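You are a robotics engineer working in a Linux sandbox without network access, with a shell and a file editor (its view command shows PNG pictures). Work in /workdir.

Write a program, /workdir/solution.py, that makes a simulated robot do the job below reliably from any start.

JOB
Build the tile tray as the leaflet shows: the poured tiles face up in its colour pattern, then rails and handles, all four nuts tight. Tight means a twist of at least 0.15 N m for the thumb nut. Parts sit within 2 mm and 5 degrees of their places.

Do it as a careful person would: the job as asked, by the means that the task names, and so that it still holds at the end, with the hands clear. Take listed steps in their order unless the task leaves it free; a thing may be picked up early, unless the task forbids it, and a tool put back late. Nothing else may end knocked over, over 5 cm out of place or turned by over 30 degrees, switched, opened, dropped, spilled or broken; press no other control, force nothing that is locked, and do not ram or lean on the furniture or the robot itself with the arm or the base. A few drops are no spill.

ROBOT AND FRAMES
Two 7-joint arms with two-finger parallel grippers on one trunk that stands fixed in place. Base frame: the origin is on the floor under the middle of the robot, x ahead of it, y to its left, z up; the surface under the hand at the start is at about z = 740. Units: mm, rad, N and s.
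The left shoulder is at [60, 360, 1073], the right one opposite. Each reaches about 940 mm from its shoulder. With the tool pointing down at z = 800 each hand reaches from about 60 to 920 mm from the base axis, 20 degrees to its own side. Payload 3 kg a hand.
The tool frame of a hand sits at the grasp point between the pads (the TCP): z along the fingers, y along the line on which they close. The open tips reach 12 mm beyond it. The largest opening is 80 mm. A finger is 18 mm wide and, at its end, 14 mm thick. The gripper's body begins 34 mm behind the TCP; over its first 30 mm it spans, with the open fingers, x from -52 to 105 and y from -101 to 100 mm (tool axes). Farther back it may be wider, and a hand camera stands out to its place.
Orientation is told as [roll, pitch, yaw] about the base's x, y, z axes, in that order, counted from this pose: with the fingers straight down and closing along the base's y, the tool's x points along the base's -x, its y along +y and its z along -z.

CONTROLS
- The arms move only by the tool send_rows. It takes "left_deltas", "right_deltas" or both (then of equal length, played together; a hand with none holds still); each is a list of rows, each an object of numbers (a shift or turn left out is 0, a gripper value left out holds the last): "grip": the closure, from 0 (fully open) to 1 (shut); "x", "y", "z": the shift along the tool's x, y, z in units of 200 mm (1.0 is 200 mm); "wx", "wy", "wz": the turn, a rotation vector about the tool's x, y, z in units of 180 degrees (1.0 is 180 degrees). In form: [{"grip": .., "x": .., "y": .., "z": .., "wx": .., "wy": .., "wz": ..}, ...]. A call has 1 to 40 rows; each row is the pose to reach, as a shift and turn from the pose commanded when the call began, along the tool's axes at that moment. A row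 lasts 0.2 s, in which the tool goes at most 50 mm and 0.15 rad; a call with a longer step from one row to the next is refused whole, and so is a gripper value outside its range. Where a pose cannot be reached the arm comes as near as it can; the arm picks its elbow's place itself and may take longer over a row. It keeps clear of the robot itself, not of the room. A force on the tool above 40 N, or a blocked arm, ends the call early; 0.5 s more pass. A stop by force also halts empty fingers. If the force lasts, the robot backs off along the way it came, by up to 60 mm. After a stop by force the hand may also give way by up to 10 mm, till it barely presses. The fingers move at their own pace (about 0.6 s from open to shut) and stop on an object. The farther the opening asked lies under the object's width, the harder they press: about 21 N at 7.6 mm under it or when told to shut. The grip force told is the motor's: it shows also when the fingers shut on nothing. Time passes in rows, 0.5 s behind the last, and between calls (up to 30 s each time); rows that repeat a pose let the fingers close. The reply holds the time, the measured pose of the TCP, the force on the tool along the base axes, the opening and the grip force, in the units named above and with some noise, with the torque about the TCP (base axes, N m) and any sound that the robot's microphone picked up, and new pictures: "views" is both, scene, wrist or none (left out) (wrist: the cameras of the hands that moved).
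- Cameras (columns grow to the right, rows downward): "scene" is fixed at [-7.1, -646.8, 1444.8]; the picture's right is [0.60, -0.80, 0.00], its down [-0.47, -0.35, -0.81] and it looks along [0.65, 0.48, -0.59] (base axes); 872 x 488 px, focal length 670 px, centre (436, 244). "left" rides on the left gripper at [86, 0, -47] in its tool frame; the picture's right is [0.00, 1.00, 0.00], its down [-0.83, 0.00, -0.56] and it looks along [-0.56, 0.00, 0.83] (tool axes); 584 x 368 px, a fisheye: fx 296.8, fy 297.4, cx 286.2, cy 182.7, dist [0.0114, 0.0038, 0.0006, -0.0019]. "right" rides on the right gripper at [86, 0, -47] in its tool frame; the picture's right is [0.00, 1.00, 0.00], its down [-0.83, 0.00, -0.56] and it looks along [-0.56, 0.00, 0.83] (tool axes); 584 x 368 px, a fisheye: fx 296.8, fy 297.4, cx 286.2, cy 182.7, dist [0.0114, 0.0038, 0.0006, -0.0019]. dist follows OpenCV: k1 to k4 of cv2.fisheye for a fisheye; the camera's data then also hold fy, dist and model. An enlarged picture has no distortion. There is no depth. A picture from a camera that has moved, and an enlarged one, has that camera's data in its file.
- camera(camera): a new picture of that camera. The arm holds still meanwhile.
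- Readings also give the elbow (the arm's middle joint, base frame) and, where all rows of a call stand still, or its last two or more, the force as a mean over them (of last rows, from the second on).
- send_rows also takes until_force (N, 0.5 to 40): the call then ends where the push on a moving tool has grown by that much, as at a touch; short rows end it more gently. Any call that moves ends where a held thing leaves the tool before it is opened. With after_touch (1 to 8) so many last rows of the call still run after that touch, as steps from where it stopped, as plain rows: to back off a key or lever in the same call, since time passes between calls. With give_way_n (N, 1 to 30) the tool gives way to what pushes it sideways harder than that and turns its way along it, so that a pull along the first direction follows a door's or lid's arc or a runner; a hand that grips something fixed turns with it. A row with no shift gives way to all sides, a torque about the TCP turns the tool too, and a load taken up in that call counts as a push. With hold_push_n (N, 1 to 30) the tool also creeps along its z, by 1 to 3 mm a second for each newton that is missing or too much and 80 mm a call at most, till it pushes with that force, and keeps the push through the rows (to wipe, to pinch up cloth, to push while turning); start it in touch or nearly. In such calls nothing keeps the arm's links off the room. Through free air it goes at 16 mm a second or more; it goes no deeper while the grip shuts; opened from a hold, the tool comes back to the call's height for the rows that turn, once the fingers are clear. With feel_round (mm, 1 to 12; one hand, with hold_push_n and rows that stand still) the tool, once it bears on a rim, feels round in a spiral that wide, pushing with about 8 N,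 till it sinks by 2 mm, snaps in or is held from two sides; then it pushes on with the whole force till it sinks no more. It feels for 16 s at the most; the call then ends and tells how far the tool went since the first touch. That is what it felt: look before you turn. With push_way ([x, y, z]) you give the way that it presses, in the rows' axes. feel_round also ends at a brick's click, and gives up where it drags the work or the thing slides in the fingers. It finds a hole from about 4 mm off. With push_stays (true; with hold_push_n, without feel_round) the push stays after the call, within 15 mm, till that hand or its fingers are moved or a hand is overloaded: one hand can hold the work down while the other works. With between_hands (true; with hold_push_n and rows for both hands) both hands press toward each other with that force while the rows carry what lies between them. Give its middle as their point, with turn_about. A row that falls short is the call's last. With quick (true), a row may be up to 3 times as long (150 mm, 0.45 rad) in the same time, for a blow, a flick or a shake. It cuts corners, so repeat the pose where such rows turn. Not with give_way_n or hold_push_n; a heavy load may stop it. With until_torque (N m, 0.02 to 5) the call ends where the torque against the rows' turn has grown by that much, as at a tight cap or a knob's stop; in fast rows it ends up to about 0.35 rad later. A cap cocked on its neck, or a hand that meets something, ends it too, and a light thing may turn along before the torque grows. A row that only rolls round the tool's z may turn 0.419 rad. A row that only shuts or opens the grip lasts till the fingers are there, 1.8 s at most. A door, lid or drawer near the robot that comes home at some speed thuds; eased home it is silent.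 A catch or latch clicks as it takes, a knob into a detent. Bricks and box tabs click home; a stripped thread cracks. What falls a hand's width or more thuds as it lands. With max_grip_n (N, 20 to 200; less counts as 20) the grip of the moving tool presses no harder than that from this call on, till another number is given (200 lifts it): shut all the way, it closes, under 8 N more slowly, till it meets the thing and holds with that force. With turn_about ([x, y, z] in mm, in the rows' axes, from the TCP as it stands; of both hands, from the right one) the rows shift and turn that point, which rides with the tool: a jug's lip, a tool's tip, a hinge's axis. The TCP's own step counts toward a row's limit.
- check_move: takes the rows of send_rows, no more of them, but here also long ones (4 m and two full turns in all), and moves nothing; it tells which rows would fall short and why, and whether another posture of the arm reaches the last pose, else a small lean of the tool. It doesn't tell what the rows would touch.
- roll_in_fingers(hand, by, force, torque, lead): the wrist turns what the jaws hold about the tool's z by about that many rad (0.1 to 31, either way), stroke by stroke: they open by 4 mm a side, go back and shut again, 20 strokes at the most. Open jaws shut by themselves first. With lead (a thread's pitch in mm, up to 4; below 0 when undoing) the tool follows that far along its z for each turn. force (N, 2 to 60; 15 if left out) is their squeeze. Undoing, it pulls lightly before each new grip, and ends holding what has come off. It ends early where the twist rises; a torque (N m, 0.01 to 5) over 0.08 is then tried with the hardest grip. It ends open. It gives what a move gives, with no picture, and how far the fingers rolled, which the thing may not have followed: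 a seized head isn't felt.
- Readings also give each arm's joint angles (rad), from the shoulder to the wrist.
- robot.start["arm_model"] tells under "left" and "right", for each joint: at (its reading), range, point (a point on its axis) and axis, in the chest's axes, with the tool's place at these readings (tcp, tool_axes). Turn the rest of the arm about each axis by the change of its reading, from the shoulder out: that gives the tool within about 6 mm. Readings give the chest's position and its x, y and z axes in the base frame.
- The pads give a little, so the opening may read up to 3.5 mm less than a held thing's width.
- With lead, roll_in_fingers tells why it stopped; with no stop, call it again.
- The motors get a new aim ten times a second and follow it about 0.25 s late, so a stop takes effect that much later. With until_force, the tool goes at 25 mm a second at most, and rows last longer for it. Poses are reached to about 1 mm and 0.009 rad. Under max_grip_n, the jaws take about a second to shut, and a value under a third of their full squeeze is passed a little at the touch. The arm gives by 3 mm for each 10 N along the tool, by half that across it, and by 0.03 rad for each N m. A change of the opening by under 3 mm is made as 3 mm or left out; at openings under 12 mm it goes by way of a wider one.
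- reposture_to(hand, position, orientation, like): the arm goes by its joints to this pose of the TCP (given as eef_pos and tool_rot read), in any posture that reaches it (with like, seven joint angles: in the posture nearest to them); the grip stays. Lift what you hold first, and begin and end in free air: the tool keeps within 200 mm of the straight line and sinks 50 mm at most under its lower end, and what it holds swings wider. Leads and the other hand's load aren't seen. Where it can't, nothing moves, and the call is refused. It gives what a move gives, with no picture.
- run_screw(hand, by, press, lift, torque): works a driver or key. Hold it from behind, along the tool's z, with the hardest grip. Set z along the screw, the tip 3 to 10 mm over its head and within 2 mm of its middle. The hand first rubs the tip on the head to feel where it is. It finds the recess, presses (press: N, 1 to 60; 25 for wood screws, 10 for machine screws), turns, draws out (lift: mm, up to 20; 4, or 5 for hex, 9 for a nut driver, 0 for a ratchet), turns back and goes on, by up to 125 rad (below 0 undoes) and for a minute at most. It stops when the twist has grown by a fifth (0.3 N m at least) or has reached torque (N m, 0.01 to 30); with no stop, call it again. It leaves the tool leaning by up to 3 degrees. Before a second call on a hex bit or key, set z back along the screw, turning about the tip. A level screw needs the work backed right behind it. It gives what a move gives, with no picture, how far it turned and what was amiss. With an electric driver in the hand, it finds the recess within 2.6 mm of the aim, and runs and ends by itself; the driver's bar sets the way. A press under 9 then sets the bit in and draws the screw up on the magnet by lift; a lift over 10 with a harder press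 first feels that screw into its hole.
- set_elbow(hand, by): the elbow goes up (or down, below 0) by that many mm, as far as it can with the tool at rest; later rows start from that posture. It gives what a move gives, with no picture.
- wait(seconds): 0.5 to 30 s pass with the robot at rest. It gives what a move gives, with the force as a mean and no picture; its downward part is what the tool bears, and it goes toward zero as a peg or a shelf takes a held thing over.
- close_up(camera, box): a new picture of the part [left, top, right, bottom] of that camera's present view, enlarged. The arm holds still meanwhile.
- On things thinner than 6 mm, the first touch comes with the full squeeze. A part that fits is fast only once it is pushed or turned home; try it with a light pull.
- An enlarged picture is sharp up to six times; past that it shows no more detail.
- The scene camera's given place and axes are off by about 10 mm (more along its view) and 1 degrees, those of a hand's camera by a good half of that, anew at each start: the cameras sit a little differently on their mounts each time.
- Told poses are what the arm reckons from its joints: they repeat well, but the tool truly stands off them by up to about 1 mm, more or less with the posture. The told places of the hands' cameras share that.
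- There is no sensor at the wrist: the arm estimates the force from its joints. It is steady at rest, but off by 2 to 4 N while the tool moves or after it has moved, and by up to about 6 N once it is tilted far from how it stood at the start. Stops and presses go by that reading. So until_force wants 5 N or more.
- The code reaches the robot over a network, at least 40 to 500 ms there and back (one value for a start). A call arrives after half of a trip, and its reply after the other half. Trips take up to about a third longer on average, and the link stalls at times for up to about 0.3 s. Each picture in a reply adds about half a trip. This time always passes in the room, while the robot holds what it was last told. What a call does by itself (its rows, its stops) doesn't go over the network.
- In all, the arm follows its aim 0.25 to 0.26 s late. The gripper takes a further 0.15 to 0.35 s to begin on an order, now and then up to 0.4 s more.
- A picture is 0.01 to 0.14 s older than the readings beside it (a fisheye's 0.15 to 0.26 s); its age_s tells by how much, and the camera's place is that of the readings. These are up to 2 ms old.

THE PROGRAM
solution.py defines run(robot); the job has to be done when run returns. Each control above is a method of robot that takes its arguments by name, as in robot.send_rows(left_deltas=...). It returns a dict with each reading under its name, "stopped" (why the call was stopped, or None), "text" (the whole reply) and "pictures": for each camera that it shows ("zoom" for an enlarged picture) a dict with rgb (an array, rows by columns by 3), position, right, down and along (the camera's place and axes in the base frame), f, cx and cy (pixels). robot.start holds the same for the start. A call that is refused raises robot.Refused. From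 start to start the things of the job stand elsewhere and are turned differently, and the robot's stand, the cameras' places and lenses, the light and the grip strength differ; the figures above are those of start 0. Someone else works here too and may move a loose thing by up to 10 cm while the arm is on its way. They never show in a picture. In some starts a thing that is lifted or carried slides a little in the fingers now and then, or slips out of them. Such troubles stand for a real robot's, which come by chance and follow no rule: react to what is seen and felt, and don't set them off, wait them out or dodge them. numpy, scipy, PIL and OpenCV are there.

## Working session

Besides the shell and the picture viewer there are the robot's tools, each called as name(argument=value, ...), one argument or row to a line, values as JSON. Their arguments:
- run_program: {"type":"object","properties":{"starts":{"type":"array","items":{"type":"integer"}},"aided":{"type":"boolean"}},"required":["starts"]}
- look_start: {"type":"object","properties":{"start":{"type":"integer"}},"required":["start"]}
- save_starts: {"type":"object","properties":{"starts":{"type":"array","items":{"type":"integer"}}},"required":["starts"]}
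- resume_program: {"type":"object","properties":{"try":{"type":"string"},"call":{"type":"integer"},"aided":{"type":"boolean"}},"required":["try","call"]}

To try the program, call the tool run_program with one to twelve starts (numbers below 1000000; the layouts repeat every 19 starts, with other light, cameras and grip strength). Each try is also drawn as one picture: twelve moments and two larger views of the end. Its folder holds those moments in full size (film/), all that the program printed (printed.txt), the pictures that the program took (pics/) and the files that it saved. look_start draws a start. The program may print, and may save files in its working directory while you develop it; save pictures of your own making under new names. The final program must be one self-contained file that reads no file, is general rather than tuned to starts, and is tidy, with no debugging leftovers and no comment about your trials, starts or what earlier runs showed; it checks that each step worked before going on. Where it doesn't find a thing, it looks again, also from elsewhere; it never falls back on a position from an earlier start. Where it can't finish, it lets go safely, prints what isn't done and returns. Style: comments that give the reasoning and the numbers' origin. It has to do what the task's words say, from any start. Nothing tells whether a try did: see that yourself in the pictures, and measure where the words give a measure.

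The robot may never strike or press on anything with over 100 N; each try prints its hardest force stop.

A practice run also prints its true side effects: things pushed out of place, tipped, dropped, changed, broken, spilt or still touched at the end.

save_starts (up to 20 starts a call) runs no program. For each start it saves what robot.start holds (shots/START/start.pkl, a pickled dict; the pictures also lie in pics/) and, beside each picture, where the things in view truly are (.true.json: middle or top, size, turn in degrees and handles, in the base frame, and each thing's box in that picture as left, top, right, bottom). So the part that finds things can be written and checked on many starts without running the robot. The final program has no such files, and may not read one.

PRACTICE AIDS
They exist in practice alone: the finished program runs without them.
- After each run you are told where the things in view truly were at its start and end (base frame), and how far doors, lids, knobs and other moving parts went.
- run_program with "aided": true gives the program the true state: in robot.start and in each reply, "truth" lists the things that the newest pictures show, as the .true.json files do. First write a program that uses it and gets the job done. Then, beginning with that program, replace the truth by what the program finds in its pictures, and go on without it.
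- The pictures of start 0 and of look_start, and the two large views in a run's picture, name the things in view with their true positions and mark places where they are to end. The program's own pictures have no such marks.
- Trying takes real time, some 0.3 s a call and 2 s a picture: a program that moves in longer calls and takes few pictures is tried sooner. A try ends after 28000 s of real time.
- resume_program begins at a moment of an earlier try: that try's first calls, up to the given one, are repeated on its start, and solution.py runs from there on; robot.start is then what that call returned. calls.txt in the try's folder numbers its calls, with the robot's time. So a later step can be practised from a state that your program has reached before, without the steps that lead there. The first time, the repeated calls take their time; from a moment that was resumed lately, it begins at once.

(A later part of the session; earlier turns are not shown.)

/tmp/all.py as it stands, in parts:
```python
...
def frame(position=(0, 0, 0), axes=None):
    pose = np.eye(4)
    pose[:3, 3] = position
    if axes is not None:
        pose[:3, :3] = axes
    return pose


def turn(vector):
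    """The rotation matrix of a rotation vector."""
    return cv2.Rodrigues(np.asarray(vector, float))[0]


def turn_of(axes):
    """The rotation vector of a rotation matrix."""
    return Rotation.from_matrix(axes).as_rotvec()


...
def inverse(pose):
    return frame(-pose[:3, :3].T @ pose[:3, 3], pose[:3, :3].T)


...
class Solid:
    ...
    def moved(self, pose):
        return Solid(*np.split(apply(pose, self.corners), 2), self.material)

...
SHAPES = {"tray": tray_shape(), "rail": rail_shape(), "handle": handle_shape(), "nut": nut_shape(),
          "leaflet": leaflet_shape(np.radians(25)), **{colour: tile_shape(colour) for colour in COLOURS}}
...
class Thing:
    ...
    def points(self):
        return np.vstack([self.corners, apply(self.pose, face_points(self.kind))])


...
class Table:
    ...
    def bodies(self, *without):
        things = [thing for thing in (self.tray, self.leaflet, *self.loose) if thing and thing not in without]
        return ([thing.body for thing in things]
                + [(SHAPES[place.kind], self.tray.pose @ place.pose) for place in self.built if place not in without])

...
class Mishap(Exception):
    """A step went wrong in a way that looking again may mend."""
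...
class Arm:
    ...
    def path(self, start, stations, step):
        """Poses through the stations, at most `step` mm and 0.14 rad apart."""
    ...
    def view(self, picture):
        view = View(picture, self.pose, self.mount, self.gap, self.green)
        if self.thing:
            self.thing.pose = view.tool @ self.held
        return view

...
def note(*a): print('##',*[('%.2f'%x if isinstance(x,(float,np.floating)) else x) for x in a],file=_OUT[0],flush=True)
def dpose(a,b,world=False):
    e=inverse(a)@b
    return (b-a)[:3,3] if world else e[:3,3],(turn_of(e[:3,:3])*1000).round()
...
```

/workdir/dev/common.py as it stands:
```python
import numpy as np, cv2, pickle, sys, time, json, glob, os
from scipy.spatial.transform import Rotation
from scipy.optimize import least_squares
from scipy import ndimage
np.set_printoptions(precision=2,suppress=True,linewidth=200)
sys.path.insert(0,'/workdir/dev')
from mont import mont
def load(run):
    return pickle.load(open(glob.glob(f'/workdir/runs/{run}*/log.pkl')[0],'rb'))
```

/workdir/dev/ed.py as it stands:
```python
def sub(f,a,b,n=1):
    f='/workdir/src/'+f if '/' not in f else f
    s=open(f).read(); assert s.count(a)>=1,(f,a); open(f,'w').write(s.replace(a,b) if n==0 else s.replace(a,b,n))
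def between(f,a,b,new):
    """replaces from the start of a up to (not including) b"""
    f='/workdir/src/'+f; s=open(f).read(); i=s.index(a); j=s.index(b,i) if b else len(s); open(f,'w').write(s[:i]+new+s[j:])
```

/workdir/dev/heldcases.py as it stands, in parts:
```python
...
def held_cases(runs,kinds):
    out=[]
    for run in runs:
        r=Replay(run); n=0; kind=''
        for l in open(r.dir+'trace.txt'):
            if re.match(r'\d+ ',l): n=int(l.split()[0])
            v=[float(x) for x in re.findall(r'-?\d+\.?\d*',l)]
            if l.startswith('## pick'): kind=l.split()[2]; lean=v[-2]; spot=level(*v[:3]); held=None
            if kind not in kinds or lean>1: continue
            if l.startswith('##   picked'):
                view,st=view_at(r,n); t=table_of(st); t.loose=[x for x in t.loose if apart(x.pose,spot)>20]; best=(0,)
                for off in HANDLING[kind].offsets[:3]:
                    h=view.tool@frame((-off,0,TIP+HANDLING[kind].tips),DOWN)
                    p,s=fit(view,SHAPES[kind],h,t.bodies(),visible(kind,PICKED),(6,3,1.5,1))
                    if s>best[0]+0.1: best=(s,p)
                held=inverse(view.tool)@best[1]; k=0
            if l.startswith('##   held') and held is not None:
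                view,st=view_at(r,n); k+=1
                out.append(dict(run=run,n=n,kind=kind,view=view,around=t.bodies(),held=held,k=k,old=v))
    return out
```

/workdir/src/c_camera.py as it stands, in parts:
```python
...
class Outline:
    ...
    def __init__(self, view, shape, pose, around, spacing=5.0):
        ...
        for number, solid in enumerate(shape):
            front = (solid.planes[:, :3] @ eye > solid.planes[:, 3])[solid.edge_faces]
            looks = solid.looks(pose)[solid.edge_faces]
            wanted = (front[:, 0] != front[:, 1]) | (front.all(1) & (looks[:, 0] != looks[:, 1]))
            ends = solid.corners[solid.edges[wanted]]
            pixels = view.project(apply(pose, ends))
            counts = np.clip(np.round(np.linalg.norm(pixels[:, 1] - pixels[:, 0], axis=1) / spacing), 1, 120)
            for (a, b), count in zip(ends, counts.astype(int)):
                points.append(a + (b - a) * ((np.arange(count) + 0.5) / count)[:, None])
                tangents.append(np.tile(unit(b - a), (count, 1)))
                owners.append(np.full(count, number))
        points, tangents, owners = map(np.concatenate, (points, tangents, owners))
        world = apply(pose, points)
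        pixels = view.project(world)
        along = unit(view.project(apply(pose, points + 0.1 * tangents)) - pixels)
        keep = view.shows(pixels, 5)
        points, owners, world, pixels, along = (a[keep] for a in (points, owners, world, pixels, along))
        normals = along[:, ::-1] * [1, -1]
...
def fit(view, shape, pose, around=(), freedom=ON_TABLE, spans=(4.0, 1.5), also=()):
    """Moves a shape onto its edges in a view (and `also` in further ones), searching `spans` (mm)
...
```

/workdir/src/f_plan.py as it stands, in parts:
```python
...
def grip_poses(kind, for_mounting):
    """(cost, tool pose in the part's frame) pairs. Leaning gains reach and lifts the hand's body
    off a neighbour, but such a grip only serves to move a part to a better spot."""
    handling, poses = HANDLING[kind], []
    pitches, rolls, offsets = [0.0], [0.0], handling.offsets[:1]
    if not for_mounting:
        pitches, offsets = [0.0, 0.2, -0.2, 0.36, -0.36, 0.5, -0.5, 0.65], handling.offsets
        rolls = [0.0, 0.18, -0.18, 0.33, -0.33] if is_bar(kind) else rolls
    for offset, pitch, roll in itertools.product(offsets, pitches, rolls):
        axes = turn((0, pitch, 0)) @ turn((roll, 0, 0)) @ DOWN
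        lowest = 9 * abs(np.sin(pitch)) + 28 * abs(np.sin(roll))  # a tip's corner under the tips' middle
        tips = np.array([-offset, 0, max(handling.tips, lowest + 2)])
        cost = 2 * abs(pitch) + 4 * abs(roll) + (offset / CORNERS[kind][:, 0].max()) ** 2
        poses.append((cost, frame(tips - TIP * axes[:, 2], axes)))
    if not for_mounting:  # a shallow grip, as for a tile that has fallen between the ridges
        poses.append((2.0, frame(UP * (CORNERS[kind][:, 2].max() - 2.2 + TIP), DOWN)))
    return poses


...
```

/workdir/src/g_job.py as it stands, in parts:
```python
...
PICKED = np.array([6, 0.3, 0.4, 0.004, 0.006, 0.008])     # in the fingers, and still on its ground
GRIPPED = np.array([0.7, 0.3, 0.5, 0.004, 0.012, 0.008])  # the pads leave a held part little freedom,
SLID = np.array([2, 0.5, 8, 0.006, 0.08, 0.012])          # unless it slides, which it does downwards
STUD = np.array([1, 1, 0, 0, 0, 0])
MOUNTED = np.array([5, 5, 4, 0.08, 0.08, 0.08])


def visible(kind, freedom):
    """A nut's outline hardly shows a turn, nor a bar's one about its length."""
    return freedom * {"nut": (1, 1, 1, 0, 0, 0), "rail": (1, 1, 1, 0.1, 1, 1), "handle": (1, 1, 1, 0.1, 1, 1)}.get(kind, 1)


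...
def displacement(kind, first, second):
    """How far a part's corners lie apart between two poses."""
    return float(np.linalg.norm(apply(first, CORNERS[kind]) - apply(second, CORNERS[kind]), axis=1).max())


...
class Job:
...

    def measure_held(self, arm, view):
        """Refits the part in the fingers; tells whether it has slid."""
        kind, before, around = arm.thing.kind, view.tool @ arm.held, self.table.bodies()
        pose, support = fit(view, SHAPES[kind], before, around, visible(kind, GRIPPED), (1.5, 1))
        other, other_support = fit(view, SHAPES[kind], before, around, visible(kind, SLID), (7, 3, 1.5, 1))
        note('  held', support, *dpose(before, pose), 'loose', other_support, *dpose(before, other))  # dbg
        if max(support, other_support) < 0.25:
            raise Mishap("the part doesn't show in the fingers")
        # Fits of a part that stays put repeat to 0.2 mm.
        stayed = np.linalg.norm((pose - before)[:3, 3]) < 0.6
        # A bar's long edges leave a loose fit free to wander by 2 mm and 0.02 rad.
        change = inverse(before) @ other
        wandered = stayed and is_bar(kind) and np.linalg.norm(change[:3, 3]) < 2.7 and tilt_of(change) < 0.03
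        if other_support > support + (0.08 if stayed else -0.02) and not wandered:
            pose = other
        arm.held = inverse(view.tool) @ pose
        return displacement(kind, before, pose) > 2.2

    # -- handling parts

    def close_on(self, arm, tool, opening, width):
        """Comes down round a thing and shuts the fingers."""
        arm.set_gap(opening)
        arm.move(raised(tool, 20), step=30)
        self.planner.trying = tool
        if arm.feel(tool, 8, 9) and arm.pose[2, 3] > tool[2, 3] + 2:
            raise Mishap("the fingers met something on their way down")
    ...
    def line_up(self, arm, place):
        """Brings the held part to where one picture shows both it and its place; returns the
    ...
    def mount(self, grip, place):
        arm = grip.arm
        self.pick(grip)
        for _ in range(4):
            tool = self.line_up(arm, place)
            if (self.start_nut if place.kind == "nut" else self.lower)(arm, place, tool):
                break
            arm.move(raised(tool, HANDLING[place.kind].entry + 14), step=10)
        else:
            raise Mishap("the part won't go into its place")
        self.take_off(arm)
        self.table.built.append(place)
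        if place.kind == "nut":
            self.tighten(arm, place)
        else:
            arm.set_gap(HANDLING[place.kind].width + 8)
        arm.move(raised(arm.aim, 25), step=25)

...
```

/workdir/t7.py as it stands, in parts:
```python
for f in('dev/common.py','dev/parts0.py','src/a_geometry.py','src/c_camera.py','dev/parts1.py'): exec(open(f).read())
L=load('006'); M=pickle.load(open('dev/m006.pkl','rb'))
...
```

View /workdir/view/a.png

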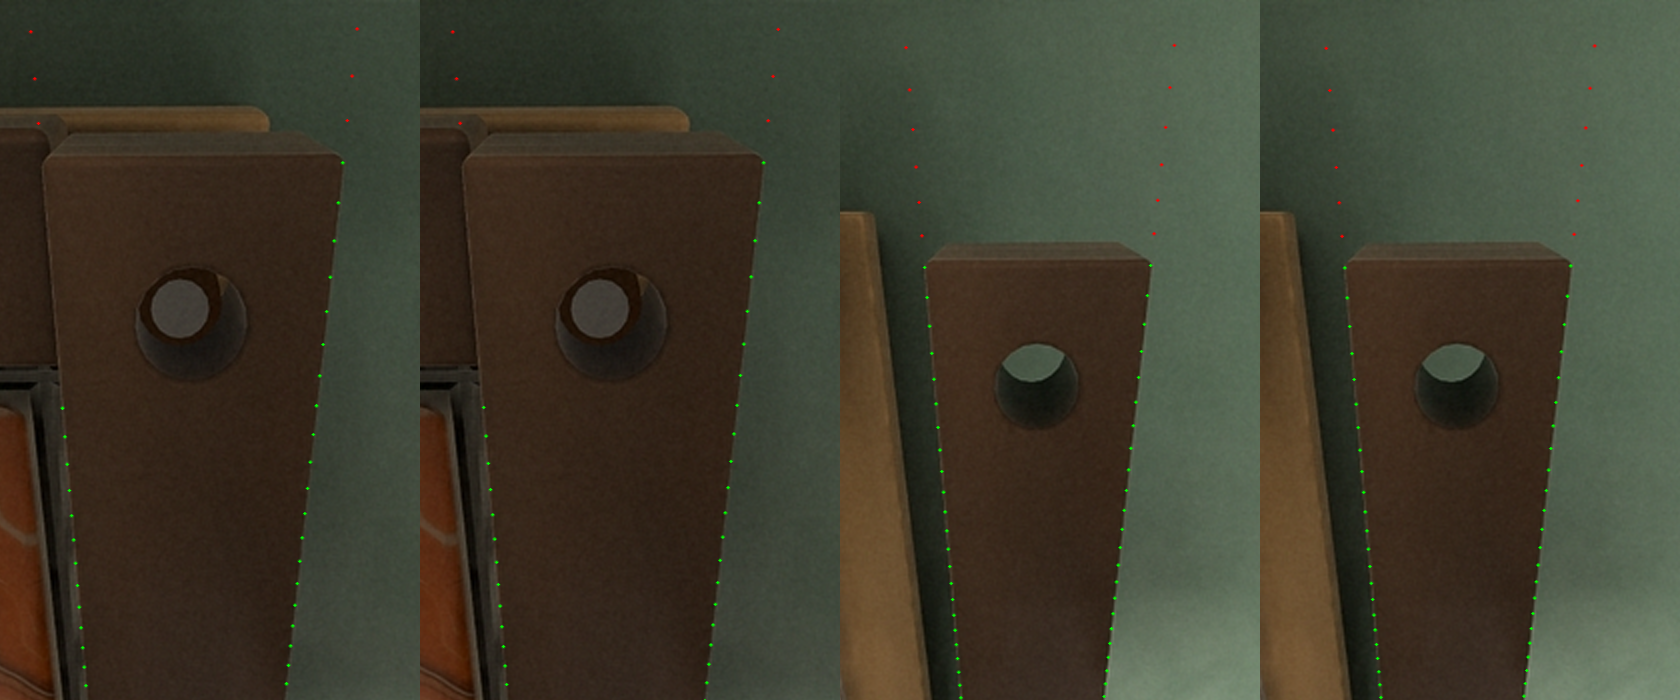

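```bash
cd /workdir; python3 - <<'E'
import sys; sys.path.insert(0,'dev')
from ed import *
sub('/workdir/dev/heldcases.py','offsets[:3]','offsets[:1]')
sub('/workdir/dev/heldcases.py',"held=inverse(view.tool)@best[1]; k=0","held=inverse(view.tool)@best[1] if len(best)>1 and best[0]>0.5 else None; k=0")
sub('c_camera.py','''                points.append(a + (b - a) * ((np.arange(count) + 0.5) / count)[:, None])
''','''                shares = (np.arange(count) + 0.5) / count  # of the edge's length in the picture
                shares /= shares + (1 - shares) * np.linalg.norm(b - eye) / np.linalg.norm(a - eye)
                points.append(a + (b - a) * shares[:, None])
''')
E
cat > /tmp/t.py <<'E'
from heldcases import *
C=held_cases([f'026_start{s}' for s in range(300,306)]+['022_start135','022_start139'],['rail','handle']); pickle.dump(C,open('/tmp/bars.pkl','wb')); print(len(C))
P=frame((0,0,8))
def loose(c,held,fr,S):
    v=c['view']; pv=v.tool@P; sh=[s.moved(inverse(P)@held) for s in S]
    _,s0=fit(v,sh,pv,c['around'],np.array([.3,.3,.3,0,.004,.004]),(1.5,1))
    p,s=fit(v,sh,pv,c['around'],fr,(7,3,1.5,1)); new=inverse(v.tool)@p@inverse(P)@held
    e=inverse(P)@new@inverse(c['held'])@P
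    return s0,s,e[0,3],e[2,3],1000*turn_of(e[:3,:3])[1]
for kind in('rail','handle'):
  for name,S in (('full',SHAPES[kind]),('plain',SHAPES[kind][:1]))[:1+(kind=='rail')]:
    for pert in ((0,0),(-3.5,0),(0,0.07),(-2,-0.07)):
        R=np.array([loose(c,P@frame((0,0,pert[0]),turn((0,pert[1],0)))@inverse(P)@c['held'],np.array([.3,.3,6,0,.08,.004]),S) for c in C if c['kind']==kind][::1 if pert==(0,0) else 1])
        q=lambda a:np.percentile(a,[0,5,50,95,100]).round(2)
        print(kind,name,pert,'gain',q(R[:,1]-R[:,0]),'dz',q(R[:,3]).round(1),'pitch',q(R[:,4]).round(),'s',np.median(R[:,1]).round(2),R[:,1].min().round(2))
E
dev/py /tmp/t.py
```

```text
125
rail full (0, 0) gain [-0.03 -0.02  0.01  0.37  0.53] dz [-1.2 -0.6  0.3  0.8  1.1] pitch [-11.  -5.   4.  40.  56.] s 0.65 0.42
rail full (-3.5, 0) gain [0.   0.1  0.44 0.68 0.83] dz [-3.8 -2.  -0.3  0.2  0.5] pitch [-19. -17.  -5.  25.  33.] s 0.66 0.28
rail full (0, 0.07) gain [0.02 0.21 0.51 0.71 0.9 ] dz [0.  0.5 1.1 1.8 2.3] pitch [-1.  9. 22. 50. 79.] s 0.64 0.39
rail full (-2, -0.07) gain [0.03 0.11 0.3  0.55 0.6 ] dz [-5.  -3.8 -1.6 -0.5 -0.1] pitch [-66. -41. -26.   5.  13.] s 0.59 0.2
rail plain (0, 0) gain [-0.03 -0.01  0.01  0.36  0.55] dz [-1.3 -0.8  0.3  0.8  1.1] pitch [-12.  -5.   5.  40.  50.] s 0.74 0.48
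rail plain (-3.5, 0) gain [-0.03  0.08  0.47  0.79  0.92] dz [-3.8 -2.1 -0.3  0.3  0.6] pitch [-19. -17.  -4.  22.  34.] s 0.75 0.31
rail plain (0, 0.07) gain [0.   0.2  0.58 0.76 0.95] dz [0.  0.5 1.2 1.8 2.3] pitch [-1.  9. 22. 55. 84.] s 0.73 0.45
rail plain (-2, -0.07) gain [0.03 0.14 0.32 0.56 0.67] dz [-5.4 -4.  -1.5 -0.4 -0. ] pitch [-69. -41. -25.  -4.  16.] s 0.67 0.2
handle full (0, 0) gain [-0.1  -0.01  0.05  0.14  0.23] dz [-0.5  0.1  0.7  1.6  3.4] pitch [-14. -12.  -2.  14.  60.] s 0.8 0.37
handle full (-3.5, 0) gain [0.09 0.16 0.41 0.61 0.71] dz [-0.6 -0.2  0.4  1.3  1.6] pitch [-17. -14.  -3.   9.  15.] s 0.8 0.31
handle full (0, 0.07) gain [0.06 0.11 0.42 0.62 0.69] dz [0.2 0.2 0.7 1.7 3. ] pitch [-10.  -7.   2.  30.  71.] s 0.79 0.37
handle full (-2, -0.07) gain [0.08 0.09 0.28 0.39 0.45] dz [-2.  -0.1  0.7  1.5  1.9] pitch [-48. -15.  -3.   9.  17.] s 0.8 0.33
```

```bash
cd /workdir; python3 - <<'E'
import sys; sys.path.insert(0,'dev')
from ed import *
between('g_job.py','    def measure_held(','    # -- handling parts','''    def measure_held(self, arm, view):
        """Refits the part in the fingers; tells whether it has slid."""
        kind, before, around = arm.thing.kind, arm.held, self.table.bodies()
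        shape = [solid.moved(inverse(PADS) @ before) for solid in SHAPES[kind]]
        _, staying = fit(view, shape, view.tool @ PADS, around, visible(kind, GRIPPED), (1.5, 1))
        pads, sliding = fit(view, shape, view.tool @ PADS, around, visible(kind, SLID), (7, 3, 1.5, 1))
        note('  held', staying, sliding, *dpose(view.tool @ PADS, pads))  # dbg
        if max(staying, sliding) < 0.25:
            raise Mishap("the part doesn't show in the fingers")
        # More freedom alone finds up to 0.14 more of the edges; after a slide it finds 0.4 more.
        if sliding > staying + 0.15:
            arm.held = inverse(view.tool) @ pads @ inverse(PADS) @ before
        return displacement(kind, before, arm.held) > 2.2

''')
between('g_job.py','GRIPPED = ','STUD = ','''GRIPPED = np.array([0.3, 0.3, 0.3, 0, 0.004, 0.004])      # at PADS: they leave a held part little freedom,
SLID = np.array([0.4, 0.3, 6, 0, 0.08, 0.004])            # unless it slides down or pivots between them
''')
sub('g_job.py','''MOUNTED = np.array([5, 5, 4, 0.08, 0.08, 0.08])
''','''MOUNTED = np.array([5, 5, 4, 0.08, 0.08, 0.08])
PADS = frame((0, 0, 8))  # where the pads hold a part, in the tool's frame
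''')
sub('g_job.py','''        for _ in range(4):
            tool = self.line_up(arm, place)
            if (self.start_nut''','''        # Where a held nut sits along the pads is the least sure: further tries allow for that.
        for along in (0, 1.8, -1.8) if place.kind == "nut" else (0, 0):
            tool = self.line_up(arm, place) @ frame((along, 0, 0))
            if (self.start_nut''')
E
cat > /tmp/t.py <<'E'
from heldcases import *
class A: pass
J=Job.__new__(Job); J.table=A(); a=A(); a.thing=A(); L=[]
import lib; lib.note=lambda *x:L.append(x)
C=held_cases([f'026_start{s}' for s in range(300,306)],['nut','teal','orange','rail','handle']); last=None
for c in C:
    if c['k']==1: a.held=c['held']
    a.thing.kind=c['kind']; J.table.bodies=lambda:c['around']
    try: s=J.measure_held(a,c['view'])
    except Mishap: s='X'
    x=L[-1]; c['r']=(x[1],x[2]-x[1])
    if s or x[2]>x[1]+0.12: print(c['run'][-3:],c['n'],c['kind'],c['k'],s,'%.2f %.2f'%x[1:3],x[3].round(1),x[4][1])
for k in('nut','teal','orange','rail','handle'): print(k,np.percentile([c['r'][0] for c in C if c['kind']==k],[0,5,25,50]))
E
dev/py /tmp/t.py
```

```text
300 163 teal 2 True 0.03 0.88 [-0.  -0.   3.8] 24.0
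300 454 handle 3 False 0.61 0.73 [-0.   0.   1.3] -5.0
301 144 teal 2 True 0.04 0.75 [-0.   0.   3.7] -18.0
301 401 orange 2 True 0.00 0.86 [0.1 0.1 6.5] -29.0
301 444 rail 2 True 0.17 0.59 [ 0.1 -0.2 -0.5] 46.0
301 465 handle 1 False 0.82 0.97 [-0.1 -0.1  0.8] -5.0
302 318 orange 3 False 0.58 0.72 [-0.  -0.  -0.2] -9.0
302 360 rail 3 True 0.34 0.59 [-0.1 -0.1  0. ] 26.0
302 382 handle 3 True 0.27 0.50 [ 0.  -0.   1.7] 12.0
302 752 nut 3 False 0.55 0.72 [-0.   0.  -0.7] 0.0
303 335 rail 4 True 0.51 0.69 [ 0.  -0.1 -1.2] -12.0
304 231 teal 2 False 0.70 0.87 [-0.  -0.   0.3] 10.0
304 356 handle 3 False 0.61 0.75 [-0.  -0.   1.2] 14.0
305 432 rail 2 True 0.44 0.77 [0.  0.  0.2] 41.0
nut [0.41 0.48 0.68 0.79]
teal [0.03 0.65 0.74 0.81]
orange [0.   0.66 0.75 0.86]
rail [0.17 0.45 0.54 0.66]
handle [0.27 0.41 0.67 0.76]
```

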